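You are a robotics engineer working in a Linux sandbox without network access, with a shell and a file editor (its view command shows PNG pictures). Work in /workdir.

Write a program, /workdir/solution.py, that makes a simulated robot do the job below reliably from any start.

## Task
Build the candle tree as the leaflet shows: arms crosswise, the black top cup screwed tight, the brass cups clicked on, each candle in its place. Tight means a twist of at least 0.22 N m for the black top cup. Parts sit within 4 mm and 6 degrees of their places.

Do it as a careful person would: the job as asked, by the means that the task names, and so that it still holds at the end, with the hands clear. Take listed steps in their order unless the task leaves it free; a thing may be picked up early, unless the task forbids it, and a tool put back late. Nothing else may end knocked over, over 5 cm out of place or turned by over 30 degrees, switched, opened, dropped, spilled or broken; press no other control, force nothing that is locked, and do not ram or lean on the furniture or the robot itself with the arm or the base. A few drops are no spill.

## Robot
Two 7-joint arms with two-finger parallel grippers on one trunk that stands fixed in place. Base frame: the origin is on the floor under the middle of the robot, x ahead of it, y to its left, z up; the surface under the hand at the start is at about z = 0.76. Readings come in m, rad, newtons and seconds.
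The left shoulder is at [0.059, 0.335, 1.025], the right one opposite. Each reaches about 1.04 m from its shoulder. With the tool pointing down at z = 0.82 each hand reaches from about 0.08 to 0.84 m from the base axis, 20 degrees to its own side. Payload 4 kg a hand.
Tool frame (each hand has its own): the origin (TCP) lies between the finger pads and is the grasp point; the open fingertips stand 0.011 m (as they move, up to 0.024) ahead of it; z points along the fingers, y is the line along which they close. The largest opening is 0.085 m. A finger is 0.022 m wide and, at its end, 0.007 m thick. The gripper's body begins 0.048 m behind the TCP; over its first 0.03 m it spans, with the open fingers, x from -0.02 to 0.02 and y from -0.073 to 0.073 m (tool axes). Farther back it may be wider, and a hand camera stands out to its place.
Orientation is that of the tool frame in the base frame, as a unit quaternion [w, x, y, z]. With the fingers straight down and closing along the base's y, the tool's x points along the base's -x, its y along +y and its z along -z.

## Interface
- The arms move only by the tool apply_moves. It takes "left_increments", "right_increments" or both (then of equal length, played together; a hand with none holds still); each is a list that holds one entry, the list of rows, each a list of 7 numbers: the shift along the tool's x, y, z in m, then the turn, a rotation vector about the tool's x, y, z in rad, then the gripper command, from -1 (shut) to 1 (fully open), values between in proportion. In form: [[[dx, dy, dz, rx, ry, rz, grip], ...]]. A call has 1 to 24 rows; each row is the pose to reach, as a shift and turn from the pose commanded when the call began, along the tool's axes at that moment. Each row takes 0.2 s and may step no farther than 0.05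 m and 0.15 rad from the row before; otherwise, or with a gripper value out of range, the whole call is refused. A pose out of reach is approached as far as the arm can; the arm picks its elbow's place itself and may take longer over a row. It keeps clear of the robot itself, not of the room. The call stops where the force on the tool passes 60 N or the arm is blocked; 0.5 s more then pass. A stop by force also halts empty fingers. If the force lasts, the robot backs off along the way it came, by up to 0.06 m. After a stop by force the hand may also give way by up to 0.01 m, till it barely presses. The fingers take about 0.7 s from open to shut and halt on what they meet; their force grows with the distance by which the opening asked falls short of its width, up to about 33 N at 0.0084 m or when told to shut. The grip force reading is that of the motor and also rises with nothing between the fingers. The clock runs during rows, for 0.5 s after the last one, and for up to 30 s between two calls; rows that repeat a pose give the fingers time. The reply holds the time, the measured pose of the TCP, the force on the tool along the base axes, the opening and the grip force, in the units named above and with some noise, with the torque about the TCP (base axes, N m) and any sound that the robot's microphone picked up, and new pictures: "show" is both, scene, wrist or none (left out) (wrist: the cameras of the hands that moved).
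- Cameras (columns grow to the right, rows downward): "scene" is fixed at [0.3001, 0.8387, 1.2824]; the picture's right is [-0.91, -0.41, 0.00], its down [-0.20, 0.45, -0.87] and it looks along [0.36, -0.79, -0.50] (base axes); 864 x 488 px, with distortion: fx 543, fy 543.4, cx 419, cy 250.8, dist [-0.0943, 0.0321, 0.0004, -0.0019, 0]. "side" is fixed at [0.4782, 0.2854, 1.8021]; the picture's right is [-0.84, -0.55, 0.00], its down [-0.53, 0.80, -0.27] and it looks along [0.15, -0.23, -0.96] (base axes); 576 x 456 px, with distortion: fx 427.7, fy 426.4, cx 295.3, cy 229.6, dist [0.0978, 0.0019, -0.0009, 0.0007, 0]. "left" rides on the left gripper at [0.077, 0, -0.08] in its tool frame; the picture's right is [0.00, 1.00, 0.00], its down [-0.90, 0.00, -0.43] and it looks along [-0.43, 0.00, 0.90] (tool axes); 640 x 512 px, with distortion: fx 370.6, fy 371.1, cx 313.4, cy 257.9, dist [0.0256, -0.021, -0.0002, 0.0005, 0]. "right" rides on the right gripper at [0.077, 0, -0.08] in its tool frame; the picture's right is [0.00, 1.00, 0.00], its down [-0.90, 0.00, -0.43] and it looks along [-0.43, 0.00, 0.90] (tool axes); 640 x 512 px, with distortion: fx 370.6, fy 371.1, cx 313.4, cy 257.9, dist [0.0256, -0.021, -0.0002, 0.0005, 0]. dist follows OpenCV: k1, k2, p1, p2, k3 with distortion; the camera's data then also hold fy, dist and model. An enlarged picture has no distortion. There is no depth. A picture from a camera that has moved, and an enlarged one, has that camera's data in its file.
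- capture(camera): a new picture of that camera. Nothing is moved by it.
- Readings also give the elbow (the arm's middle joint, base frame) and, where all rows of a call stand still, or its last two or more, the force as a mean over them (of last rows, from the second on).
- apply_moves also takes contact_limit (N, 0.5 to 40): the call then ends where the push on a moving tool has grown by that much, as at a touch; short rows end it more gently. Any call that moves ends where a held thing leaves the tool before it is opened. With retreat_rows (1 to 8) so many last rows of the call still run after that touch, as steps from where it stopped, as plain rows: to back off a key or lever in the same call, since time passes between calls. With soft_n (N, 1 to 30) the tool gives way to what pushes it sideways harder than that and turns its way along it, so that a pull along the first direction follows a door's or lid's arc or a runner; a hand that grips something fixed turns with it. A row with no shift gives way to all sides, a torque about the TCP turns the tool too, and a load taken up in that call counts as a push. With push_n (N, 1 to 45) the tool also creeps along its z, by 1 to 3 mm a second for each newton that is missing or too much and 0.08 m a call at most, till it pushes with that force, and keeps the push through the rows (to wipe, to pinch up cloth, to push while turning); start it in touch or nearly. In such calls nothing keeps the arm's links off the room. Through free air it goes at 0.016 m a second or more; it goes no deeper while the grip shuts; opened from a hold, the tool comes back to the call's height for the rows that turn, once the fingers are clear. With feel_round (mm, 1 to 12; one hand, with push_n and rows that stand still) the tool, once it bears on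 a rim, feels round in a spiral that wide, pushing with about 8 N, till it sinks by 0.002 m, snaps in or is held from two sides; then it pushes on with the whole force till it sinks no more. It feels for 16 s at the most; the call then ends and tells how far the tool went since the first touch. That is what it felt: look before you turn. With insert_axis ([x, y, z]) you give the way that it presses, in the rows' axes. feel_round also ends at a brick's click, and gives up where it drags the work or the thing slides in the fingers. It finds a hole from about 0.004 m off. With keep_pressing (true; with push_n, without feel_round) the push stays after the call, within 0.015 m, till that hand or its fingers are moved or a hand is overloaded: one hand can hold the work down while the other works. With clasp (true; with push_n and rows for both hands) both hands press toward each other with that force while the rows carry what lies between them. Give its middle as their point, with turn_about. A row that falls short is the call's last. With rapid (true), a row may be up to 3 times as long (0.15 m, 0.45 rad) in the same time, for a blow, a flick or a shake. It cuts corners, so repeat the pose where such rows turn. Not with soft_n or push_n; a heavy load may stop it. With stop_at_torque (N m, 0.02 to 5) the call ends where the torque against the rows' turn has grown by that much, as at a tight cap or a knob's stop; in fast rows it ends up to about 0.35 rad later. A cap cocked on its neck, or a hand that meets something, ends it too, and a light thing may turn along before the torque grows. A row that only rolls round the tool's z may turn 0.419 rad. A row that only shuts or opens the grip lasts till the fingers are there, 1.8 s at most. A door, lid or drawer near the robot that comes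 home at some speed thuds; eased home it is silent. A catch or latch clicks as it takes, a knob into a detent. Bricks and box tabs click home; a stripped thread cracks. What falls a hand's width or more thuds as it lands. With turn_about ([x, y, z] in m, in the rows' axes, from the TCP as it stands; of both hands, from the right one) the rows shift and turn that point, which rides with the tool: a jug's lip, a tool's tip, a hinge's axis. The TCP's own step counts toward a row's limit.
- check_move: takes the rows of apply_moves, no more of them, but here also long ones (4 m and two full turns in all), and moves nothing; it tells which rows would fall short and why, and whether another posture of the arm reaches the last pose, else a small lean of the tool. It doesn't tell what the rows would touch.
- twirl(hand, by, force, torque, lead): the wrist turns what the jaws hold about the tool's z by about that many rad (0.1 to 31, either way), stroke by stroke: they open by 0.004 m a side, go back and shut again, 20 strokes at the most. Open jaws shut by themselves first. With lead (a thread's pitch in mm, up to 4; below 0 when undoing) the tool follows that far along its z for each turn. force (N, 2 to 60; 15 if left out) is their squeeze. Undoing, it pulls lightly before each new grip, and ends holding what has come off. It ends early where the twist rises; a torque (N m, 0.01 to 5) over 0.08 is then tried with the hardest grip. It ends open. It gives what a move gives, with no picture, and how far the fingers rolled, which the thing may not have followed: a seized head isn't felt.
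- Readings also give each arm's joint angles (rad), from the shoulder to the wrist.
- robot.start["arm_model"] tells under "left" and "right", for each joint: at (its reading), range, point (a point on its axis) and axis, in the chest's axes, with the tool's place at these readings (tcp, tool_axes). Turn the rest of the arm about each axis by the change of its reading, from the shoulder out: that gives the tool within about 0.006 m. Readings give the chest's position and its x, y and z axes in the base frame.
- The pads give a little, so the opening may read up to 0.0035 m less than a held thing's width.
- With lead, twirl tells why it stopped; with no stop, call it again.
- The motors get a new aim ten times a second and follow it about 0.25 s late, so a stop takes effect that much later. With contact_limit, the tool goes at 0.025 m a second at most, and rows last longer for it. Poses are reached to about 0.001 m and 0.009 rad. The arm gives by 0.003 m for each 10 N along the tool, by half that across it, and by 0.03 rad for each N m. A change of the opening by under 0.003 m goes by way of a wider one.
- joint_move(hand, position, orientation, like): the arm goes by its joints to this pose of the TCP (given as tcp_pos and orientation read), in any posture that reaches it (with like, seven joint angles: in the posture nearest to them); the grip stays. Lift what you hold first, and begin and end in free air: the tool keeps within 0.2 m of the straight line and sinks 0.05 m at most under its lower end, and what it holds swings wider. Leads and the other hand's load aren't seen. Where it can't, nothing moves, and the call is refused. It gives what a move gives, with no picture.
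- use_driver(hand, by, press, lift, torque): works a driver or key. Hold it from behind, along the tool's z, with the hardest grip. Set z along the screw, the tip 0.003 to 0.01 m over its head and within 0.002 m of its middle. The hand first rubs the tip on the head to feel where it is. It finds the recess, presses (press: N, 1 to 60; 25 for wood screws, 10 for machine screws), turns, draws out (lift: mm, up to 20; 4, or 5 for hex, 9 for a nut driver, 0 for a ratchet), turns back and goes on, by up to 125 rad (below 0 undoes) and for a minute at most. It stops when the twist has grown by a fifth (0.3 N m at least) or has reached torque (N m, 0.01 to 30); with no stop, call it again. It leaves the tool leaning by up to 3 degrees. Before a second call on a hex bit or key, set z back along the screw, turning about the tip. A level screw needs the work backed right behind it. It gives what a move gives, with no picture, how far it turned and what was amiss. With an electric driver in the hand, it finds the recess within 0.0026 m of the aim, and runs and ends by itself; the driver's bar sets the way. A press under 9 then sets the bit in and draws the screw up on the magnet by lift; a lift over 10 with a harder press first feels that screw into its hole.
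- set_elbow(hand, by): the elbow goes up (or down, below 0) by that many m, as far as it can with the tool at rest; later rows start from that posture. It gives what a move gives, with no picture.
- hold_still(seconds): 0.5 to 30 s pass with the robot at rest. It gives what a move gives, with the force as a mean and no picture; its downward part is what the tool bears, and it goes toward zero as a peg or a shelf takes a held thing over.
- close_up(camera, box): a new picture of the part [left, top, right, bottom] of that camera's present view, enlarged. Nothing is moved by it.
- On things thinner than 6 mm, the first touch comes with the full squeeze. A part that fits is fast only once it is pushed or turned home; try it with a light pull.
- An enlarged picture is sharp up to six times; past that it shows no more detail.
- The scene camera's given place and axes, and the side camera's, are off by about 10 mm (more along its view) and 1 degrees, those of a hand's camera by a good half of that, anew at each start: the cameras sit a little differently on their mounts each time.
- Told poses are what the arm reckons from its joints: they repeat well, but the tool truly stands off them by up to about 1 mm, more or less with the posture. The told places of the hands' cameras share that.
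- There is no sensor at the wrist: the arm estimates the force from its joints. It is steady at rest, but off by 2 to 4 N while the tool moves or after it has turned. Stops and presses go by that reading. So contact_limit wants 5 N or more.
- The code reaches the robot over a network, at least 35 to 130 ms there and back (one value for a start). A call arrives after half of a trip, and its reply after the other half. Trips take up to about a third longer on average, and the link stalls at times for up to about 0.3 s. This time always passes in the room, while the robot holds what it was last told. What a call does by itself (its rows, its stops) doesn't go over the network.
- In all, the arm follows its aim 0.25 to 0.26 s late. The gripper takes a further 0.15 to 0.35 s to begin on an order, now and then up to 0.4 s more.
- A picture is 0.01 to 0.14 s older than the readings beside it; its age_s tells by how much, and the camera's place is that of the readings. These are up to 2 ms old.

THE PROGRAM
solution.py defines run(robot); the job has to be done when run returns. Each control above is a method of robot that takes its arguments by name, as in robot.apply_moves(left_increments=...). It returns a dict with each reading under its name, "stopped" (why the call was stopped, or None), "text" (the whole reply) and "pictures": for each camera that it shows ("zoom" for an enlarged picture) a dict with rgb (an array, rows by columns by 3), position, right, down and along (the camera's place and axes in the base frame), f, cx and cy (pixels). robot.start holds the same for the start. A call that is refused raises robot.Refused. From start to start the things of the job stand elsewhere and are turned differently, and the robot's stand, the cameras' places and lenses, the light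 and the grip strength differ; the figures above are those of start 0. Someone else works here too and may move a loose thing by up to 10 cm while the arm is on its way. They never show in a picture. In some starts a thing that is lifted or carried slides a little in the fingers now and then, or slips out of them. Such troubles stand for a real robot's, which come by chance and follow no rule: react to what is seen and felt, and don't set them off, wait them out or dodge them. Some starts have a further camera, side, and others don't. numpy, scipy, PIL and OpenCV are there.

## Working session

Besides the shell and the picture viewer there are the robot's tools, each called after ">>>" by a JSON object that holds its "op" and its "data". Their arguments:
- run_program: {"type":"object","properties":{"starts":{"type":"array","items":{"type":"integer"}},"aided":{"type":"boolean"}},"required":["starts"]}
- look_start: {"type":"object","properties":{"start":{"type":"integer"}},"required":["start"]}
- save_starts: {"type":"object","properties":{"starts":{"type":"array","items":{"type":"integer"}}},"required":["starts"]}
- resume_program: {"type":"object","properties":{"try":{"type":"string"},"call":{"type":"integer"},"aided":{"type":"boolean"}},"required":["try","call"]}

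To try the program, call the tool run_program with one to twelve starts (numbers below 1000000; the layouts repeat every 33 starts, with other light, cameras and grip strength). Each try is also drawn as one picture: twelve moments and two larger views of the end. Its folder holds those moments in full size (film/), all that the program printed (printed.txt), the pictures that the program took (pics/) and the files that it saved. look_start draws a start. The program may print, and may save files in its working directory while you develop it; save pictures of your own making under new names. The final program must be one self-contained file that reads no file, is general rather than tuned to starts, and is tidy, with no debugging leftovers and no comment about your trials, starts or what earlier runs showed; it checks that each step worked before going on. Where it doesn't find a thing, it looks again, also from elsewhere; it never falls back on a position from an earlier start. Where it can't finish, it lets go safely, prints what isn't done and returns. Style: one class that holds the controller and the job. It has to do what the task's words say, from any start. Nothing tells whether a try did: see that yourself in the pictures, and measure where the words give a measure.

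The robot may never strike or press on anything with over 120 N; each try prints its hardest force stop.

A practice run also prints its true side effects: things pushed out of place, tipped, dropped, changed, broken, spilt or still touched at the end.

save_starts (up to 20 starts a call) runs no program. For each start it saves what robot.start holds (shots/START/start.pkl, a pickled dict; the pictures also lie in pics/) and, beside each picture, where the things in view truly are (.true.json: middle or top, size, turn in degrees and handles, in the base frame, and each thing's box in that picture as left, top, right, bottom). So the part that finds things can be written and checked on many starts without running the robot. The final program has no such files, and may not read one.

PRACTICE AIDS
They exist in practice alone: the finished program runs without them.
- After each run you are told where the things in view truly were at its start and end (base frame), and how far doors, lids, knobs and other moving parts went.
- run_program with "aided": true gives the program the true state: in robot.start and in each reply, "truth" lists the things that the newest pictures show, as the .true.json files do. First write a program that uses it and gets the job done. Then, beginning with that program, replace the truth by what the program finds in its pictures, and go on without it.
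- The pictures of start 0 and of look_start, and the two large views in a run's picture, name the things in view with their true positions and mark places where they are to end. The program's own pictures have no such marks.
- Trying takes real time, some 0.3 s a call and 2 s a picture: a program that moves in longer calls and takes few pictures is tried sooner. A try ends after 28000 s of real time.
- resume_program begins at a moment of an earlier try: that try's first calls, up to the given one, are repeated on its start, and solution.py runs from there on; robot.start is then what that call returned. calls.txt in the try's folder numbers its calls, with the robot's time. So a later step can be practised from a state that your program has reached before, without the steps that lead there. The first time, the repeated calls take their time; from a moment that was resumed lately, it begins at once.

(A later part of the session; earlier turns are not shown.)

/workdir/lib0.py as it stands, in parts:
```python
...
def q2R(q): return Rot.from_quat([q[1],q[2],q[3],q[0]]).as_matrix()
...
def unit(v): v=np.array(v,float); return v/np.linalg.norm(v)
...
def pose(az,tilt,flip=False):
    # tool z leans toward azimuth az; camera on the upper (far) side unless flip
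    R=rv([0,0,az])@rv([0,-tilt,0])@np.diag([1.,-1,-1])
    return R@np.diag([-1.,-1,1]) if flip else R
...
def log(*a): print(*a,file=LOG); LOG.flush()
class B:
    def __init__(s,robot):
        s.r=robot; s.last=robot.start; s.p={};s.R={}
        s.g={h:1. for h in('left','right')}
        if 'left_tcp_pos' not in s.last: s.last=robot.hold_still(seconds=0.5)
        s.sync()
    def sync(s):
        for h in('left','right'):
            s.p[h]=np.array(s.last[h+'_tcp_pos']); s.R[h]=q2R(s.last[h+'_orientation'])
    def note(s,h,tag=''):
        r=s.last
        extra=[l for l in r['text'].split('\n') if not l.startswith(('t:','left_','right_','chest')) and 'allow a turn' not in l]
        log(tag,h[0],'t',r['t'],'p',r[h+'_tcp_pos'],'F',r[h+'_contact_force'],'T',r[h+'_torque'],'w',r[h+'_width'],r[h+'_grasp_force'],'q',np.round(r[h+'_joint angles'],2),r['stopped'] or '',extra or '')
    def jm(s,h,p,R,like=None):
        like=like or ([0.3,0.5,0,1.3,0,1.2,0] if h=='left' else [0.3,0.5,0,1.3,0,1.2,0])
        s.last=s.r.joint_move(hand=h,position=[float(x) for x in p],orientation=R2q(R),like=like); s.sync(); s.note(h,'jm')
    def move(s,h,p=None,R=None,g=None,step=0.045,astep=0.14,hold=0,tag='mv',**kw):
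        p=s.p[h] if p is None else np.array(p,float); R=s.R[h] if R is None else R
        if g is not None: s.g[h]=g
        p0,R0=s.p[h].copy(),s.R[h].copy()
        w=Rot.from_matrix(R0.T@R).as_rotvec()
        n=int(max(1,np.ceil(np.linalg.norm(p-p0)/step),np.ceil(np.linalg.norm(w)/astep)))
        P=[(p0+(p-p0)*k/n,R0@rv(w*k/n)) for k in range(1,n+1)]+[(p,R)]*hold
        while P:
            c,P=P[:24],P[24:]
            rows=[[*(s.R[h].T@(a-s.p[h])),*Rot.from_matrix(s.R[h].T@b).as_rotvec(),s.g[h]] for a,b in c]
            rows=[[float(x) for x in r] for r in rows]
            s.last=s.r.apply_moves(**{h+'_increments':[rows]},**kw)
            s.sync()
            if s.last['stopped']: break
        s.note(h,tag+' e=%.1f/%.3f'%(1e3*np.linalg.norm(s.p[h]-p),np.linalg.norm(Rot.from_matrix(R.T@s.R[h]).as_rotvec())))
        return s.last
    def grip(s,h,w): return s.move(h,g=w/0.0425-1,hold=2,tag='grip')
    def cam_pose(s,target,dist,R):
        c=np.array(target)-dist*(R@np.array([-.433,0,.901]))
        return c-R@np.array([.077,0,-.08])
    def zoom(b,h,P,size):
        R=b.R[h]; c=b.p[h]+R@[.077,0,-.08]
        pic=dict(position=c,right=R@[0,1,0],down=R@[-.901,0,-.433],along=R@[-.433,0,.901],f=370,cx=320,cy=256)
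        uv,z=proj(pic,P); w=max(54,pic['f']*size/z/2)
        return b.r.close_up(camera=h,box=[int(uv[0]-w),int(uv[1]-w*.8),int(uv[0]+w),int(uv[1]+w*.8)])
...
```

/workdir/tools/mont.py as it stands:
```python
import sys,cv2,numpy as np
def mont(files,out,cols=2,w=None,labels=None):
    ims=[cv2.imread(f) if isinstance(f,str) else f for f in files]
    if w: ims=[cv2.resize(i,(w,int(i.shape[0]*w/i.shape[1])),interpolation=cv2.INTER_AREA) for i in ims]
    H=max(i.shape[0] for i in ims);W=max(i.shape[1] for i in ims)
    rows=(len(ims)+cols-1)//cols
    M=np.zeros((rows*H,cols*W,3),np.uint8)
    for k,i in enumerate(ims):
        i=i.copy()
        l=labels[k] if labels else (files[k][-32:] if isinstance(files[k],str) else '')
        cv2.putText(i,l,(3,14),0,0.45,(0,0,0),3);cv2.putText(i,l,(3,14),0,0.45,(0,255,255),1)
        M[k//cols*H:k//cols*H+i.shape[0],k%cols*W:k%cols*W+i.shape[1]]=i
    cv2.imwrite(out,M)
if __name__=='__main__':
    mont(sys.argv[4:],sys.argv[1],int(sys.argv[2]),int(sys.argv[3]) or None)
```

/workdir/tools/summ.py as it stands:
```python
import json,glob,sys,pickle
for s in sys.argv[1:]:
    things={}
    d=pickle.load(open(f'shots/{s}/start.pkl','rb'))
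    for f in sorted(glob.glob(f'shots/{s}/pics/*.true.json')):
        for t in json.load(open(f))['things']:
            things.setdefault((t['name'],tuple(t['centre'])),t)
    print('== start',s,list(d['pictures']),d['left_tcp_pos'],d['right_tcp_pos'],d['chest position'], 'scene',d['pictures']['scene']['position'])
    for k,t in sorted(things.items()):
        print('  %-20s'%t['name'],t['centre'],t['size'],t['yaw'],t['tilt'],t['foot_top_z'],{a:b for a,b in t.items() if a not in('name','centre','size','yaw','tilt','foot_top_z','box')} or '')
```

>>> {"op": "run_program", "data": {"starts": [19], "aided": true}}

```text
start 19: the program crashed; ended at 60 s after 40 calls; force stops 0; side effects: none; picture: runs/007_start19/film.png
truly, at the start (base frame, m): candle tree base middle [0.607, 0.101, 0.831], turned -88.0 degrees; wide green bead middle [0.457, 0.313, 0.78], turned 79.0 degrees; round red bead middle [0.529, 0.253, 0.779], turned 179.0 degrees; slim white bead middle [0.65, 0.328, 0.782], turned -76.0 degrees; long wooden arm middle [0.554, 0.512, 0.776], turned -154.0 degrees; short wooden arm middle [0.549, 0.399, 0.785], turned -173.0 degrees; green taper candle middle [0.515, -0.197, 0.807], turned -141.0 degrees; green taper candle middle [0.738, -0.23, 0.798], turned 96.0 degrees; white taper candle middle [0.695, -0.068, 0.811], turned -90.0 degrees; white taper candle middle [0.549, -0.093, 0.807], turned 119.0 degrees; red taper candle middle [0.641, -0.19, 0.807], turned 62.0 degrees; black top cup middle [0.525, -0.29, 0.775], turned -6.0 degrees; brass candle cup middle [0.473, 0.145, 0.775], turned -172.0 degrees; brass candle cup middle [0.473, 0.063, 0.775], turned -59.0 degrees; brass candle cup middle [0.442, -0.156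, 0.775], turned 164.0 degrees; brass candle cup middle [0.619, -0.014, 0.775], turned -108.0 degrees
truly, at the end (base frame, m): candle tree base middle [0.607, 0.101, 0.831], turned -88.0 degrees; wide green bead middle [0.457, 0.313, 0.78], turned 79.0 degrees; round red bead middle [0.529, 0.253, 0.779], turned 179.0 degrees; slim white bead middle [0.65, 0.328, 0.782], turned -76.0 degrees; long wooden arm middle [0.554, 0.512, 0.776], turned -154.0 degrees; short wooden arm middle [0.549, 0.399, 0.785], turned -173.0 degrees; green taper candle middle [0.515, -0.197, 0.807], turned -141.0 degrees; green taper candle middle [0.738, -0.23, 0.798], turned 96.0 degrees; white taper candle middle [0.695, -0.068, 0.811], turned -90.0 degrees; white taper candle middle [0.549, -0.093, 0.807], turned 119.0 degrees; red taper candle middle [0.641, -0.19, 0.807], turned 62.0 degrees; black top cup middle [0.525, -0.29, 0.775], turned -6.0 degrees; brass candle cup middle [0.473, 0.145, 0.775], turned -172.0 degrees; brass candle cup middle [0.473, 0.063, 0.775], turned -59.0 degrees; brass candle cup middle [0.442, -0.156, 0.775], turned 164.0 degrees; brass candle cup middle [0.619, -0.014, 0.775], turned -108.0 degrees
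Traceback (most recent call last):
  File "solution.py", line 90, in run
    b.zoom(h,P,size)
    ~~~~~~^^^^^^^^^^
  File "solution.py", line 56, in zoom
    return b.r.close_up(camera=h,box=[int(uv[0]-w),int(uv[1]-w*.8),int(uv[0]+w),int(uv[1]+w*.8)])
           ~~~~~~~~~~~~^^^^^^^^^^^^^^^^^^^^^^^^^^^^^^^^^^^^^^^^^^^^^^^^^^^^^^^^^^^^^^^^^^^^^^^^^^
Refused: 686 is not a number from 0 to 512
```

```bash
cd /workdir; d=$(ls -d runs/* | tail -1); grep "\['" $d/log.txt | cut -c100-320 | head -8;python3 tools/mont.py v/a.png 5 400 $(ls $d/pics/*.png | grep -v 000_)
```

```text
.0852 0.0 q [-1.51 -0.34 -0.68  2.53 -1.48  1.03  1.98]  ['left hand out of reach, approached as far as the arm can: row 5 (row 5: joint 4 at its end (1 is at the shoulder); short by 0.033 m and 0.14 rad)']
852 0.0 q [-1.69 -0.4  -0.78  2.53 -1.47  1.15  2.  ]  ['left hand out of reach, approached as far as the arm can: row 1 (row 1: joint 4 at its end (1 is at the shoulder); short by 0.038 m and 0.14 rad)']
0852 0.0 q [-1.74 -0.42 -0.8   2.52 -1.46  1.19  2.  ]  ['left hand out of reach, approached as far as the arm can: row 1 (row 1: joint 4 at its end (1 is at the shoulder); short by 0.032 m and 0.122 rad)']
0852 0.1 q [-2.03 -0.57 -0.86  2.53 -1.44  1.48  2.04]  ['left hand out of reach, approached as far as the arm can: row 1 (row 1: joint 4 at its end (1 is at the shoulder); short by 0.041 m and 0.105 rad)']
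.0852 0.1 q [-1.21  0.49 -0.25  2.53 -1.95  1.29  3.06]  ['left hand out of reach, approached as far as the arm can: row 8 (row 8: joint 4, 7 at its end (1 is at the shoulder); short by 0.005 m and 0.052 rad)']
0852 0.1 q [-1.21  0.49 -0.25  2.53 -1.95  1.29  3.06]  ['left hand out of reach, approached as far as the arm can: row 1 (row 1: joint 4, 7 at its end (1 is at the shoulder); short by 0.024 m and 0.14 rad)']
```

View /workdir/v/a.png

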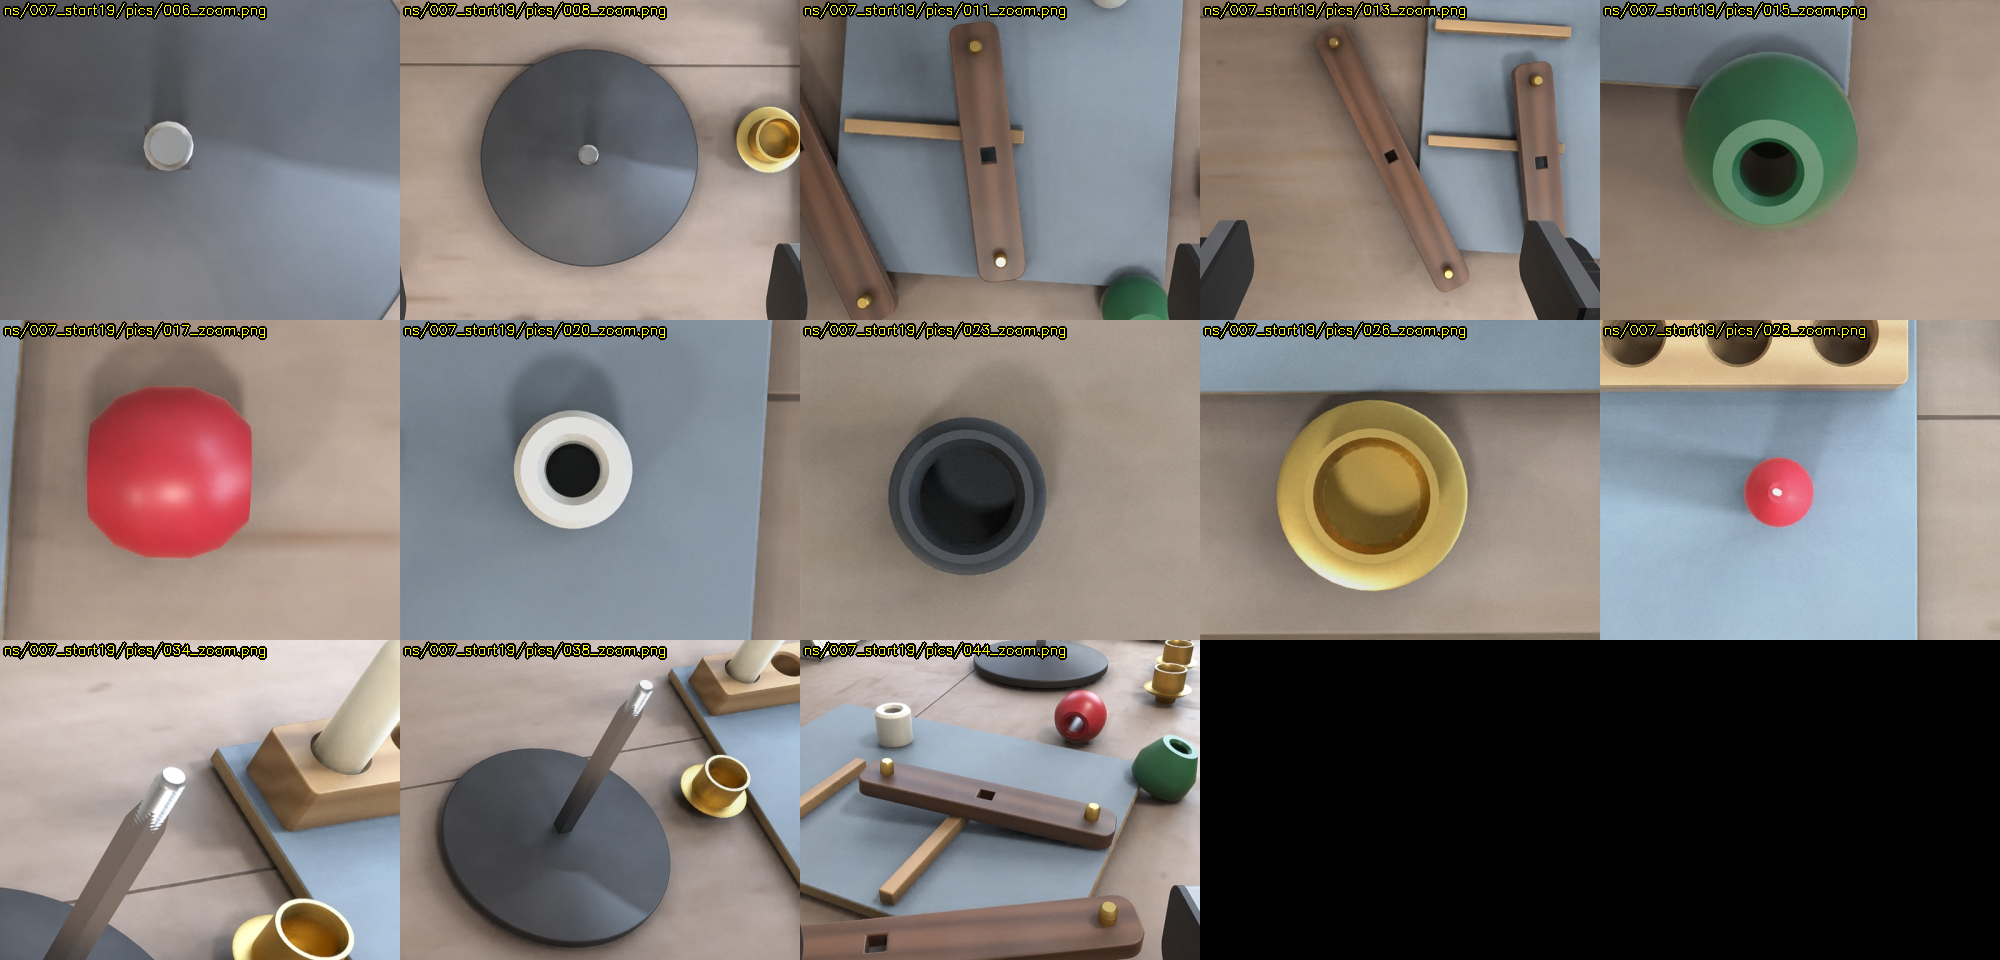

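```bash
cd /workdir; cat lib0.py > solution.py; cat >> solution.py <<'E'
def run(robot):
    b=B(robot)
    T=robot.start['truth']
    def get(n,k=0): return np.array(sorted([t['centre'] for t in T if n in t['name']])[k])
    b.jm('left',[0.45,0.55,1.15],pose(0,0.5))
    h='right'
    R=pose(0.9,np.pi/2-0.448,True)
    b.jm('right',[0.45,-0.1,1.05],R)
    for n,k,dz,size,az,dist in [('base',0,0.06,0.05,0.7,0.25),('black',0,0,0.07,0.5,0.22),('brass',1,0,.07,0.7,0.22),('red bead',0,0,.07,0.7,0.22),('green bead',0,0,.07,0.6,0.32),('white bead',0,0,.07,0.63,0.45),('base',0,-0.055,0.2,0.2,0.38),('green taper',0,0,0.12,0.45,0.35)]:
        P=get(n,k)+[0,0,dz]
        R=pose(az,np.pi/2-0.448,True)
        p=b.cam_pose(P,dist,R)
        b.move(h,p*[1,1,0]+[0,0,max(b.p[h][2],p[2])],R)
        b.move(h,p,R)
        try: b.zoom(h,P,size)
        except Exception as e: print(e)
E
```

```text
(no output)
```

>>> {"op": "run_program", "data": {"starts": [4], "aided": true}}

```text
start 4: the program ran to its end; ended at 31 s after 26 calls; force stops 0; side effects: none; picture: runs/008_start4/film.png
truly, at the start (base frame, m): candle tree base middle [0.675, -0.002, 0.831], turned -71.0 degrees; wide green bead middle [0.589, 0.202, 0.784], turned -101.0 degrees; round red bead middle [0.52, 0.11, 0.778], turned -54.0 degrees; slim white bead middle [0.712, 0.204, 0.782], turned -100.0 degrees; long wooden arm middle [0.66, 0.446, 0.774], turned -158.0 degrees; short wooden arm middle [0.71, 0.316, 0.786], turned 147.0 degrees; green taper candle middle [0.704, -0.175, 0.807], turned 150.0 degrees; green taper candle middle [0.618, -0.132, 0.807], turned 148.0 degrees; white taper candle middle [0.746, -0.15, 0.811], turned -90.0 degrees; white taper candle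 middle [0.665, -0.16, 0.807], turned -156.0 degrees; red taper candle middle [0.47, -0.133, 0.77], turned 90.0 degrees; black top cup middle [0.512, 0.003, 0.775], turned 173.0 degrees; brass candle cup middle [0.492, -0.286, 0.775], turned 43.0 degrees; brass candle cup middle [0.581, -0.2, 0.784], turned -166.0 degrees; brass candle cup middle [0.513, -0.073, 0.775], turned -94.0 degrees; brass candle cup middle [0.62, -0.291, 0.784], turned -35.0 degrees
truly, at the end (base frame, m): candle tree base middle [0.675, -0.002, 0.831], turned -71.0 degrees; wide green bead middle [0.589, 0.202, 0.784], turned -101.0 degrees; round red bead middle [0.52, 0.11, 0.778], turned -54.0 degrees; slim white bead middle [0.712, 0.204, 0.782], turned -100.0 degrees; long wooden arm middle [0.66, 0.446, 0.774], turned -158.0 degrees; short wooden arm middle [0.71, 0.316, 0.786], turned 147.0 degrees; green taper candle middle [0.704, -0.175, 0.807], turned 150.0 degrees; green taper candle middle [0.618, -0.132, 0.807], turned 148.0 degrees; white taper candle middle [0.746, -0.15, 0.811], turned -90.0 degrees; white taper candle middle [0.665, -0.16, 0.807], turned -156.0 degrees; red taper candle middle [0.47, -0.133, 0.77], turned 90.0 degrees; black top cup middle [0.512, 0.003, 0.775], turned 173.0 degrees; brass candle cup middle [0.492, -0.286, 0.775], turned 43.0 degrees; brass candle cup middle [0.581, -0.2, 0.784], turned -166.0 degrees; brass candle cup middle [0.513, -0.073, 0.775], turned -94.0 degrees; brass candle cup middle [0.62, -0.291, 0.784], turned -35.0 degrees
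-77 is not a number from 0 to 512
-192 is not a number from 0 to 512
-177 is not a number from 0 to 640
```

```bash
cd /workdir; d=$(ls -d runs/* | tail -1); grep "\['" $d/log.txt | cut -c100-320 | head -4
cat > tools/prof.py <<'E'
import sys,glob,json,cv2,numpy as np
sys.path.insert(0,'tools')
from mont import mont
d=sys.argv[1]
C=[[.675,-.002,.89],[.512,.003,.775],[.513,-.073,.775],[.52,.11,.778],[.589,.202,.784],[.712,.204,.782],[.675,-.002,.776],[.618,-.132,.807]]
ims=[];L=[]
for f,c in zip(sorted(glob.glob(d+'/pics/*zoom.png')),C):
    j=json.load(open(f[:-3]+'json')); z=(np.array(c)-j['position'])@j['along']
    ims.append(cv2.rotate(cv2.imread(f),cv2.ROTATE_180)); L.append('%.4f mm/px z=%.3f'%(1e3*z/j['f'],z))
mont(ims,'v/a.png',3,labels=L)
E
python3 tools/prof.py $d
```

```text
852 0.1 q [ 0.08  0.63 -0.41  2.53 -3.06  1.06  0.27]  ['right hand out of reach, approached as far as the arm can: row 2 (row 2: joint 4, 5 at its end (1 is at the shoulder); short by 0.018 m and 0.017 rad)']
0852 0.0 q [ 0.09  0.64 -0.41  2.53 -3.06  1.07  0.27]  ['right hand out of reach, approached as far as the arm can: row 1 (row 1: joint 4, 5 at its end (1 is at the shoulder); short by 0.037 m and 0.035 rad)']
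852 0.0 q [ 0.09  0.64 -0.41  2.53 -3.06  1.07  0.27]  ['right hand out of reach, approached as far as the arm can: row 1 (row 1: joint 4, 5 at its end (1 is at the shoulder); short by 0.035 m and 0.017 rad)']
.0852 0.2 q [ 0.06  0.65 -0.44  2.53 -3.07  1.06  0.28]  ['right hand out of reach, approached as far as the arm can: row 1 (row 1: joint 4, 5 at its end (1 is at the shoulder); short by 0.037 m and 0.017 rad)']
```

View /workdir/v/a.png

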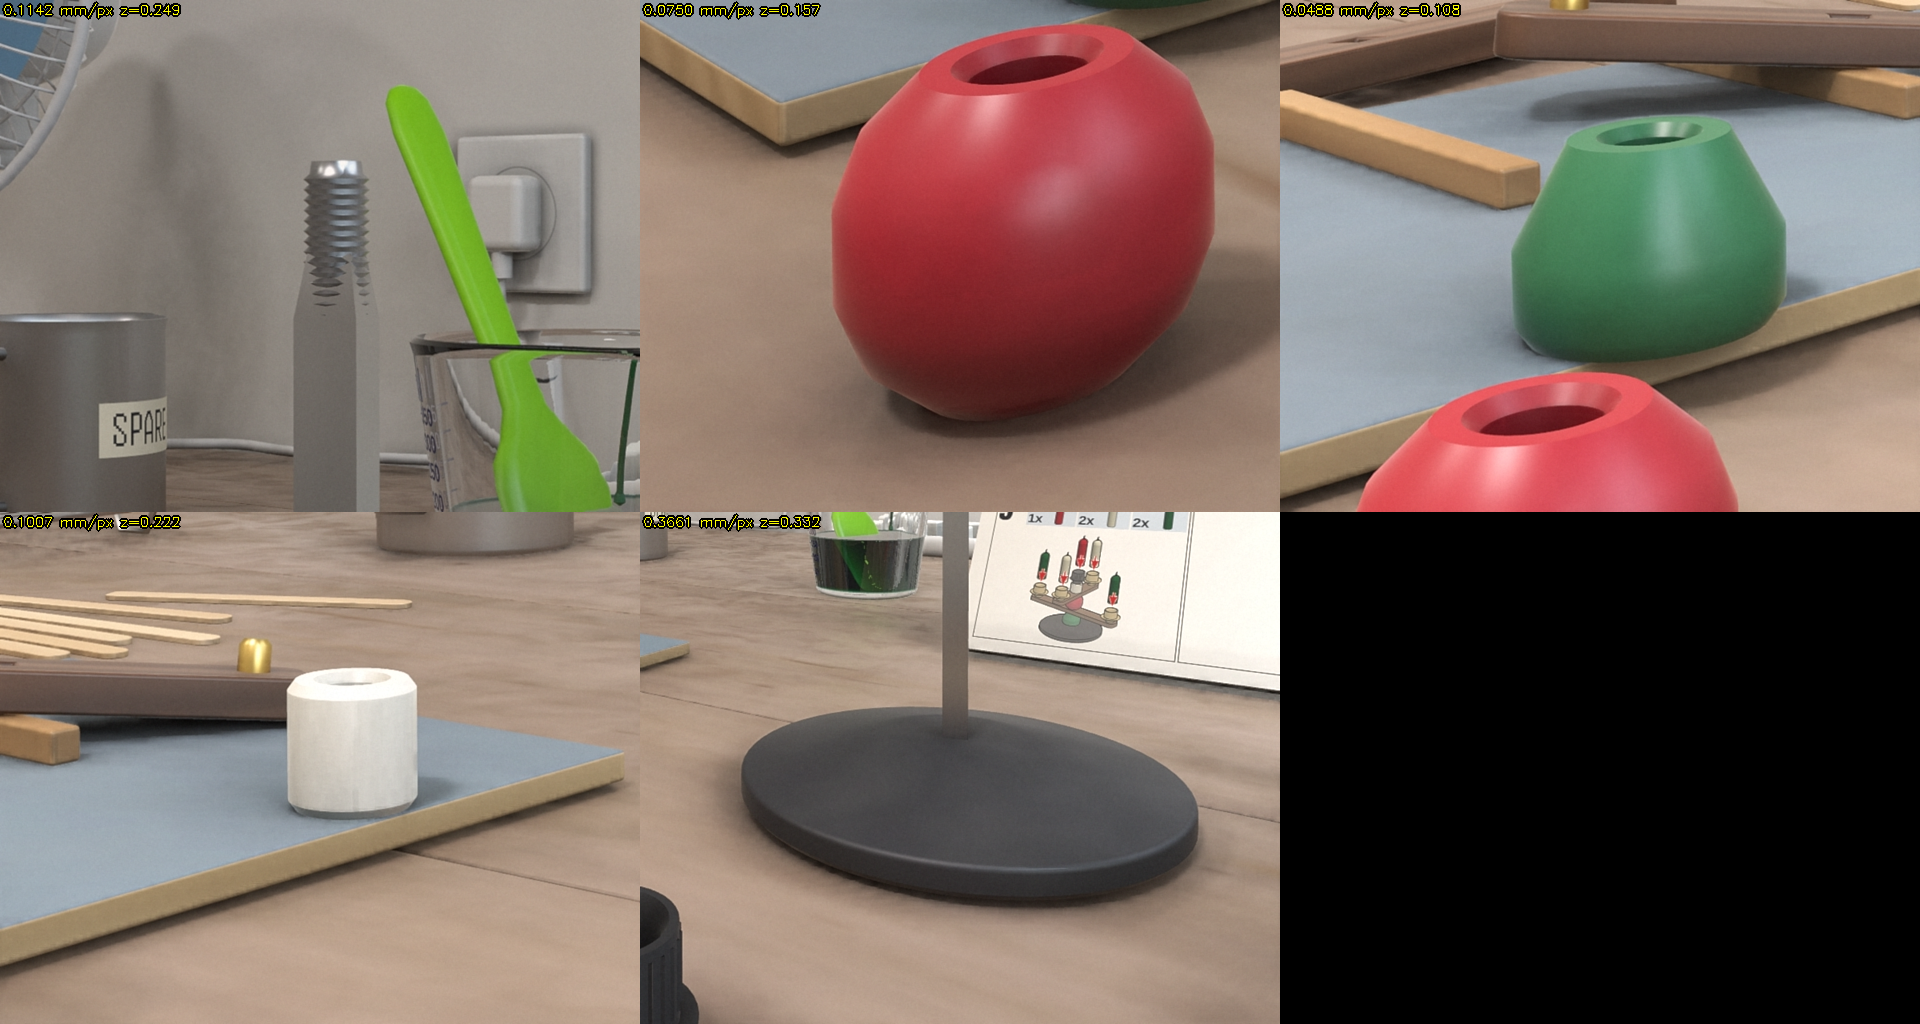

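```bash
cd /workdir; python3 tools/summ.py 21; cat >> lib0.py <<'E'
def truth(robot,n,cam='side'):
    T=robot.capture(camera=cam)['truth']
    T=sorted([t for t in T if n in t['name']],key=lambda t:t['centre'])
    for t in T: log('   truth',{k:v for k,v in t.items() if k not in('size','box')})
    return T
UP=np.array([0,0,1.])
E
cat lib0.py > solution.py; cat >> solution.py <<'E'
def run(robot):
    t0=time.time()
    b=B(robot); h='left'
    T=robot.start['truth']
    def get(n,k=0): return sorted([t for t in T if n in t['name']],key=lambda t:t['centre'])[k]
    b.jm('left',[0.5,0.35,1.05],pose(0,0.5))
    b.jm('right',[0.45,-0.4,1.05],pose(0,0.3))
    base=get('base'); post=np.array(base['centre'][:2]+[0.902])
    t=get('green bead'); foot=np.array(t['centre'][:2]+[t['foot_top_z'][0]])
    R=pose(-1.2,0.95)
    p=foot+UP*0.013-R@[-0.002,0,0.016]
    b.move(h,p+UP*0.15,R); b.grip(h,0.06); b.move(h,p+UP*.02); b.move(h,p,contact_limit=8); b.grip(h,0)
    off=b.R[h].T@(foot-b.p[h])
    b.move(h,p+UP*.18); R=pose(-1.2,0.95)
    b.move(h,post+UP*0.02-R@off,R)
    t=truth(robot,'green bead','left')[0]; off=b.R[h].T@(np.array(t['centre'])-UP*.015-b.p[h])
    b.move(h,post+UP*0.005-R@off,R)
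    b.zoom(h,post+UP*.02,0.07)
    b.move(h,post-UP*0.125-R@off,R,contact_limit=8)
    robot.capture(camera='scene'); truth(robot,'green bead','left')
    b.grip(h,0.06); b.move(h,b.p[h]-R[:,2]*[1,1,0]*0.07); b.move(h,b.p[h]+UP*.2)
    truth(robot,'','left')
    log(time.time()-t0)
E
cat > tools/last.sh <<'E'
d=$(ls -d runs/* | tail -1); cut -c1-${1:-260} $d/log.txt
E
```

```text
== start 21 ['scene', 'right', 'left', 'side'] [0.4941, 0.2262, 1.0496] [0.5022, -0.2077, 1.0182] [-0.0002, -0.0002, 1.0247] scene [ 0.0429 -1.0365  1.148 ]
  black top cup        [0.584, -0.044, 0.775] [0.035, 0.035, 0.03] -177.0 0 [0.76, 0.79] 
  brass candle cup     [0.452, -0.172, 0.777] [0.042, 0.042, 0.03] -36.0 45 [0.746, 0.807] 
  brass candle cup     [0.468, -0.029, 0.775] [0.042, 0.042, 0.03] 116.0 0 [0.76, 0.79] 
  brass candle cup     [0.552, -0.265, 0.784] [0.042, 0.042, 0.03] -92.0 0 [0.769, 0.799] 
  brass candle cup     [0.647, -0.028, 0.775] [0.042, 0.042, 0.03] -2.0 0 [0.76, 0.79] 
  candle tree base     [0.556, 0.11, 0.831] [0.14, 0.14, 0.142] -117.0 0 [0.76, 0.902] 
  green taper candle   [0.563, -0.177, 0.807] [0.02, 0.02, 0.076] 159.0 0 [0.769, 0.845] 
  green taper candle   [0.643, -0.275, 0.807] [0.02, 0.02, 0.076] 104.0 0 [0.769, 0.845] 
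  long wooden arm      [0.595, 0.39, 0.786] [0.224, 0.028, 0.018] 0.0 0 [0.777, 0.795] 
  red taper candle     [0.534, -0.075, 0.798] [0.02, 0.02, 0.076] -59.0 0 [0.76, 0.836] 
  round red bead       [0.485, 0.342, 0.787] [0.039, 0.037, 0.036] -7.0 0 [0.769, 0.805] 
  short wooden arm     [0.595, 0.335, 0.786] [0.148, 0.028, 0.018] 0.0 0 [0.777, 0.795] 
  slim white bead      [0.551, 0.274, 0.782] [0.026, 0.025, 0.026] -73.0 0 [0.769, 0.795] 
  white taper candle   [0.473, -0.245, 0.807] [0.02, 0.02, 0.076] -171.0 0 [0.769, 0.845] 
  white taper candle   [0.622, -0.2, 0.807] [0.02, 0.02, 0.076] -77.0 0 [0.769, 0.845] 
  wide green bead      [0.58, 0.501, 0.775] [0.04, 0.038, 0.03] -160.0 0 [0.76, 0.79] 
```

>>> {"op": "run_program", "data": {"starts": [21], "aided": true}}

```text
start 21: the program ran to its end; ended at 44 s after 19 calls; force stops 0; side effects: none; picture: runs/009_start21/film.png
truly, at the start (base frame, m): candle tree base middle [0.556, 0.11, 0.831], turned -117.0 degrees; wide green bead middle [0.58, 0.501, 0.775], turned -160.0 degrees; round red bead middle [0.485, 0.342, 0.787], turned -7.0 degrees; slim white bead middle [0.551, 0.274, 0.782], turned -73.0 degrees; long wooden arm middle [0.595, 0.39, 0.786], turned 0.0 degrees; short wooden arm middle [0.595, 0.335, 0.786], turned 0.0 degrees; green taper candle middle [0.643, -0.275, 0.807], turned 104.0 degrees; green taper candle middle [0.563, -0.177, 0.807], turned 159.0 degrees; white taper candle middle [0.622, -0.2, 0.807], turned -77.0 degrees; white taper candle middle [0.473, -0.245, 0.807], turned -171.0 degrees; red taper candle middle [0.534, -0.075, 0.798], turned -59.0 degrees; black top cup middle [0.584, -0.044, 0.775], turned -177.0 degrees; brass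 candle cup middle [0.452, -0.172, 0.777], turned -36.0 degrees; brass candle cup middle [0.647, -0.028, 0.775], turned -2.0 degrees; brass candle cup middle [0.552, -0.265, 0.784], turned -92.0 degrees; brass candle cup middle [0.468, -0.029, 0.775], turned 116.0 degrees
truly, at the end (base frame, m): candle tree base middle [0.556, 0.11, 0.831], turned -117.0 degrees; wide green bead middle [0.555, 0.11, 0.797], turned -160.0 degrees; round red bead middle [0.485, 0.342, 0.787], turned -7.0 degrees; slim white bead middle [0.551, 0.274, 0.782], turned -73.0 degrees; long wooden arm middle [0.595, 0.39, 0.786], turned 0.0 degrees; short wooden arm middle [0.595, 0.335, 0.786], turned 0.0 degrees; green taper candle middle [0.643, -0.275, 0.807], turned 104.0 degrees; green taper candle middle [0.563, -0.177, 0.807], turned 159.0 degrees; white taper candle middle [0.622, -0.2, 0.807], turned -77.0 degrees; white taper candle middle [0.473, -0.245, 0.807], turned -171.0 degrees; red taper candle middle [0.534, -0.075, 0.798], turned -59.0 degrees; black top cup middle [0.584, -0.044, 0.775], turned -177.0 degrees; brass candle cup middle [0.452, -0.172, 0.777], turned -36.0 degrees; brass candle cup middle [0.647, -0.028, 0.775], turned -2.0 degrees; brass candle cup middle [0.552, -0.265, 0.784], turned -92.0 degrees; brass candle cup middle [0.468, -0.029, 0.775], turned 116.0 degrees
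```

```bash
cd /workdir; sh tools/last.sh | grep -v "taper\|brass"; d=$(ls -d runs/* | tail -1);python3 tools/mont.py v/a.png 3 560 $(ls $d/pics/*.png | grep -v 000_)
```

```text
jm l t 8.4 p [0.5003, 0.35, 1.0495] F [1.3, 1.4, 1.4] T [-0.27, 0.17, 0.06] w 0.0851 0.0 q [-0.22  0.01 -0.15  1.96 -0.05  0.66  0.1 ]  
jm r t 15.6 p [0.4504, -0.3999, 1.0498] F [-2.5, -0.8, 0.9] T [-0.47, -0.65, 0.23] w 0.0851 0.1 q [-0.34  0.03 -0.11  1.87 -0.08  0.96  0.26]  
mv e=1.6/0.005 l t 19.0 p [0.5754, 0.5128, 0.9353] F [-0.2, 0.6, 1.3] T [-0.04, 0.03, 0.06] w 0.0851 0.0 q [-0.98  0.95 -0.43  1.23 -0.56  1.38  2.08]  
grip e=0.4/0.003 l t 20.6 p [0.5754, 0.5126, 0.9349] F [-0.3, 0.8, 1.6] T [0.09, 0.0, 0.22] w 0.0603 0.2 q [-0.98  0.95 -0.43  1.23 -0.56  1.38  2.08]  
mv e=0.8/0.006 l t 21.8 p [0.5756, 0.5113, 0.8037] F [-0.6, 0.0, 1.7] T [0.15, -0.08, 0.26] w 0.0603 0.0 q [-0.98  1.16 -0.41  1.25 -0.52  1.21  2.24]  
mv e=0.2/0.005 l t 23.3 p [0.5757, 0.5121, 0.7841] F [1.1, 1.0, 0.2] T [-0.1, 0.26, -0.23] w 0.0603 0.1 q [-0.98  1.2  -0.41  1.25 -0.52  1.19  2.25]  
grip e=0.2/0.000 l t 25.1 p [0.5756, 0.512, 0.7839] F [0.9, 2.3, -0.2] T [-0.32, 0.26, -0.28] w 0.04 29.9 q [-0.98  1.2  -0.41  1.25 -0.52  1.19  2.25]  
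mv e=0.9/0.001 l t 26.8 p [0.5749, 0.5123, 0.9642] F [0.7, 0.8, -0.8] T [-0.14, 0.32, -0.25] w 0.04 30.0 q [-0.99  0.91 -0.44  1.2  -0.56  1.42  2.04]  
mv e=2.3/0.004 l t 30.0 p [0.5536, 0.1219, 0.9459] F [1.0, 1.4, -0.8] T [-0.09, 0.14, -0.14] w 0.04 30.0 q [-0.58  0.7  -0.76  1.96 -1.05  0.49  2.16]  
   truth {'name': 'wide green bead', 'centre': [0.558, 0.11, 0.937], 'yaw': -160.0, 'tilt': 0, 'foot_top_z': [0.922, 0.952]}
mv e=1.2/0.005 l t 31.8 p [0.5509, 0.121, 0.931] F [-0.1, 1.1, -0.2] T [-0.16, 0.11, -0.17] w 0.04 29.8 q [-0.59  0.74 -0.78  1.98 -1.08  0.45  2.21]  
mv e=4.9/0.002 l t 37.8 p [0.5507, 0.1217, 0.8057] F [-0.8, -1.1, 7.4] T [-0.01, 0.08, 0.12] w 0.04 29.9 q [-0.68  1.21 -0.96  1.99 -1.13  0.08  2.59]  
   truth {'name': 'wide green bead', 'centre': [0.555, 0.11, 0.797], 'yaw': -160.0, 'tilt': 0, 'foot_top_z': [0.782, 0.812]}
grip e=0.2/0.002 l t 40.5 p [0.5507, 0.1219, 0.8057] F [-0.2, -0.4, -1.0] T [-0.06, -0.05, 0.09] w 0.0599 0.1 q [-0.68  1.21 -0.96  2.   -1.13  0.08  2.59]  
mv e=3.9/0.002 l t 41.5 p [0.5303, 0.1758, 0.8019] F [0.6, -1.4, 0.2] T [0.17, 0.1, 0.05] w 0.0599 0.1 q [-0.78  1.15 -0.87  2.04 -1.04  0.21  2.58]  
mv e=1.0/0.007 l t 43.3 p [0.5311, 0.1752, 1.0018] F [0.2, -0.3, -0.6] T [0.04, -0.05, 0.04] w 0.0599 0.2 q [-0.73  0.54 -0.74  1.94 -0.91  0.73  2.  ]  
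   truth {'name': 'round red bead', 'centre': [0.485, 0.342, 0.787], 'yaw': -7.0, 'tilt': 0, 'foot_top_z': [0.769, 0.805]}
   truth {'name': 'slim white bead', 'centre': [0.551, 0.274, 0.782], 'yaw': -73.0, 'tilt': 0, 'foot_top_z': [0.769, 0.795]}
   truth {'name': 'wide green bead', 'centre': [0.555, 0.11, 0.797], 'yaw': -160.0, 'tilt': 0, 'foot_top_z': [0.782, 0.812]}
   truth {'name': 'candle tree base', 'centre': [0.556, 0.11, 0.831], 'yaw': -117.0, 'tilt': 0, 'foot_top_z': [0.76, 0.902]}
   truth {'name': 'black top cup', 'centre': [0.584, -0.044, 0.775], 'yaw': -177.0, 'tilt': 0, 'foot_top_z': [0.76, 0.79]}
   truth {'name': 'short wooden arm', 'centre': [0.595, 0.335, 0.786], 'yaw': 0.0, 'tilt': 0, 'foot_top_z': [0.777, 0.795]}
   truth {'name': 'long wooden arm', 'centre': [0.595, 0.39, 0.786], 'yaw': 0.0, 'tilt': 0, 'foot_top_z': [0.777, 0.795]}
60.832749366760254
```

View /workdir/v/a.png

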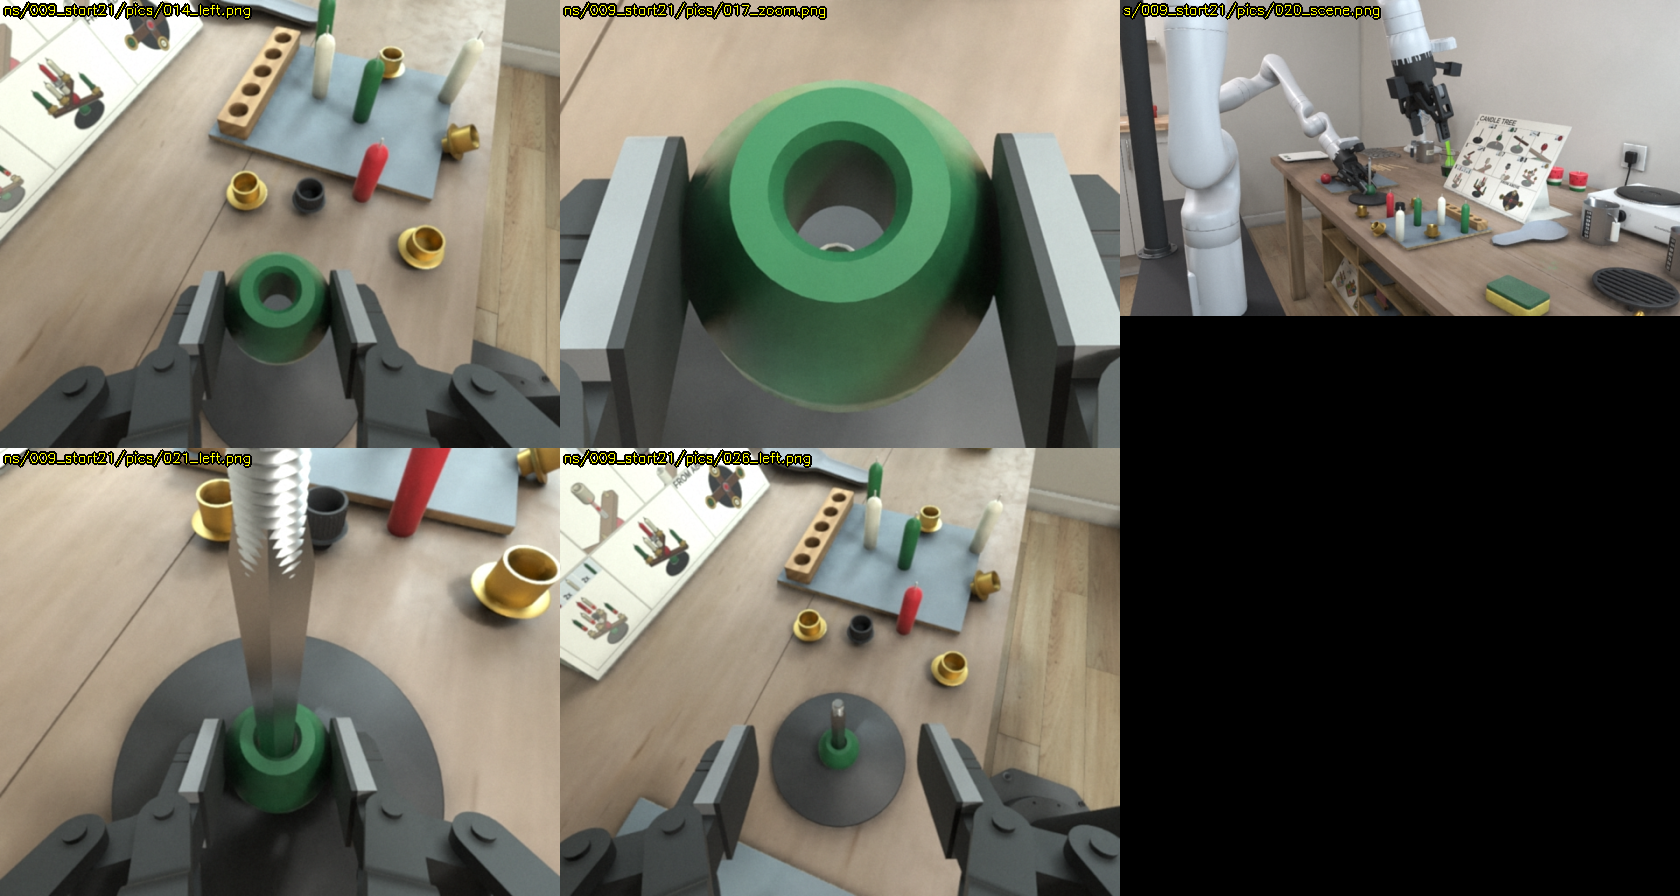

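```bash
cd /workdir; python3 - <<'E'
s=open('lib0.py').read()
s=s.replace("""        n=int(max(1,np.ceil(np.linalg.norm(p-p0)/step),np.ceil(np.linalg.norm(w)/astep)))
""","""        n=int(max(1,np.ceil(np.linalg.norm(p-p0)/step),np.ceil(np.linalg.norm(w)/astep)))
        if not kw and n>1: hold=max(hold,1)
""")
s=s.replace("""            s.sync()
            if s.last['stopped']: break
        s.note(h,tag+' e=%.1f/%.3f'%(1e3*np.linalg.norm(s.p[h]-p),np.linalg.norm(Rot.from_matrix(R.T@s.R[h]).as_rotvec())))""",
"""            s.p[h],s.R[h]=c[-1]
            if s.last['stopped'] or 'push_n' in kw or 'soft_n' in kw or 'out of reach' in s.last['text']: s.sync(); break
        s.note(h,tag+' e=%.1f/%.3f'%(1e3*np.linalg.norm(s.last[h+'_tcp_pos']-p),np.linalg.norm(Rot.from_matrix(R.T@q2R(s.last[h+'_orientation'])).as_rotvec())))""")
s=s.replace(",'q',np.round(r[h+'_joint angles'],2)","")
open('lib0.py','w').write(s)
E
cat lib0.py > solution.py; cat >> solution.py <<'E'
def run(robot):
    t0=time.time()
    b=B(robot); h='left'; b.g[h]=0.4
    post=np.array([0.556,0.11,0.902])
    def job(name,foot,Rp,R,contact,zc,seat,wopen,tip):
        foot=np.array(foot)
        p=foot+contact-Rp@tip
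        b.move(h,p*[1,1,0]+UP*0.96,Rp,g=wopen/.0425-1); b.move(h,p+UP*.015); b.move(h,p,contact_limit=8); b.grip(h,0)
        off=b.R[h].T@(foot-b.p[h])
        b.move(h,p+UP*.18)
        b.move(h,post+UP*0.02-R@off,R)
        t=truth(robot,name,'left')[0]; off=b.R[h].T@(np.array(t['centre'])-UP*zc-b.p[h])
        b.move(h,post+UP*0.004-R@off,R)
        b.zoom(h,post+UP*.015,0.07)
        b.move(h,post*[1,1,0]+UP*(seat-0.003)-R@off,R,contact_limit=8)
        if (b.p[h]+R@off)[2]>seat+0.004:
            b.move(h,hold=2,push_n=8,feel_round=4,insert_axis=[float(x) for x in -R[2]])
            b.move(h,b.p[h]*[1,1,0]+UP*(seat-0.003-(R@off)[2]),contact_limit=10)
        truth(robot,name,'left')
        b.grip(h,wopen); b.move(h,b.p[h]-unit(R[:,2]*[1,1,0])*0.04+UP*.02); b.move(h,b.p[h]*[1,1,0]+UP*.97)
    yaw=np.radians(-117)
    job('long',[0.595,0.39,0.777],pose(0,0.5),pose(yaw+np.pi/2,0.5),np.array([-0.065,0,0.005]),0.009,0.812,0.042,[-.002,0,.014])
    job('red bead',[0.485,0.342,0.769],pose(-0.5,0.8),pose(-1.2,0.8),UP*.018,0.018,0.822,0.055,[0,0,.014])
    job('short',[0.595,0.335,0.777],pose(0,0.5),pose(yaw,0.5),np.array([-0.032,0,0.005]),0.009,0.858,0.042,[-.002,0,.02])
    job('white bead',[0.551,0.274,0.769],pose(-0.5,0.5),pose(-1.2,0.5),UP*.016,0.013,0.868,0.042,[0,0,.014])
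    robot.capture(camera='scene')
    log(time.time()-t0)
E
```

```text
(no output)
```

>>> {"op": "resume_program", "data": {"try": "009_start21", "call": 18, "aided": true}}

```text
start 21: the program crashed; ended at 127 s after 51 calls; force stops 0; side effects: none; picture: runs/010_start21/film.png
truly, at the start (base frame, m): candle tree base middle [0.556, 0.11, 0.831], turned -117.0 degrees; wide green bead middle [0.58, 0.501, 0.775], turned -160.0 degrees; round red bead middle [0.485, 0.342, 0.787], turned -7.0 degrees; slim white bead middle [0.551, 0.274, 0.782], turned -73.0 degrees; long wooden arm middle [0.595, 0.39, 0.786], turned 0.0 degrees; short wooden arm middle [0.595, 0.335, 0.786], turned 0.0 degrees; green taper candle middle [0.643, -0.275, 0.807], turned 104.0 degrees; green taper candle middle [0.563, -0.177, 0.807], turned 159.0 degrees; white taper candle middle [0.622, -0.2, 0.807], turned -77.0 degrees; white taper candle middle [0.473, -0.245, 0.807], turned -171.0 degrees; red taper candle middle [0.534, -0.075, 0.798], turned -59.0 degrees; black top cup middle [0.584, -0.044, 0.775], turned -177.0 degrees; brass candle cup middle [0.452, -0.172, 0.777], turned -36.0 degrees; brass candle cup middle [0.647, -0.028, 0.775], turned -2.0 degrees; brass candle cup middle [0.552, -0.265, 0.784], turned -92.0 degrees; brass candle cup middle [0.468, -0.029, 0.775], turned 116.0 degrees
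truly, at the end (base frame, m): candle tree base middle [0.556, 0.11, 0.831], turned -117.0 degrees; wide green bead middle [0.555, 0.11, 0.797], turned -160.0 degrees; round red bead middle [0.557, 0.11, 0.84], turned -47.0 degrees; slim white bead middle [0.497, 0.272, 0.782], turned -78.0 degrees; long wooden arm middle [0.556, 0.11, 0.821], turned -27.0 degrees; short wooden arm middle [0.556, 0.11, 0.867], turned -117.0 degrees; green taper candle middle [0.643, -0.275, 0.807], turned 104.0 degrees; green taper candle middle [0.563, -0.177, 0.807], turned 159.0 degrees; white taper candle middle [0.622, -0.2, 0.807], turned -77.0 degrees; white taper candle middle [0.473, -0.245, 0.807], turned -171.0 degrees; red taper candle middle [0.534, -0.075, 0.798], turned -59.0 degrees; black top cup middle [0.584, -0.044, 0.775], turned -177.0 degrees; brass candle cup middle [0.452, -0.172, 0.777], turned -36.0 degrees; brass candle cup middle [0.647, -0.028, 0.775], turned -2.0 degrees; brass candle cup middle [0.552, -0.265, 0.784], turned -92.0 degrees; brass candle cup middle [0.468, -0.029, 0.775], turned 116.0 degrees
Traceback (most recent call last):
  File "solution.py", line 95, in run
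    job('white bead',[0.551,0.274,0.769],pose(-0.5,0.5),pose(-1.2,0.5),UP*.016,0.013,0.868,0.042,[0,0,.014])
    ~~~^^^^^^^^^^^^^^^^^^^^^^^^^^^^^^^^^^^^^^^^^^^^^^^^^^^^^^^^^^^^^^^^^^^^^^^^^^^^^^^^^^^^^^^^^^^^^^^^^^^^^
  File "solution.py", line 84, in job
    b.zoom(h,post+UP*.015,0.07)
    ~~~~~~^^^^^^^^^^^^^^^^^^^^^
  File "solution.py", line 57, in zoom
    return b.r.close_up(camera=h,box=[int(uv[0]-w),int(uv[1]-w*.8),int(uv[0]+w),int(uv[1]+w*.8)])
           ~~~~~~~~~~~~^^^^^^^^^^^^^^^^^^^^^^^^^^^^^^^^^^^^^^^^^^^^^^^^^^^^^^^^^^^^^^^^^^^^^^^^^^
Refused: 588 is not a number from 0 to 512
```

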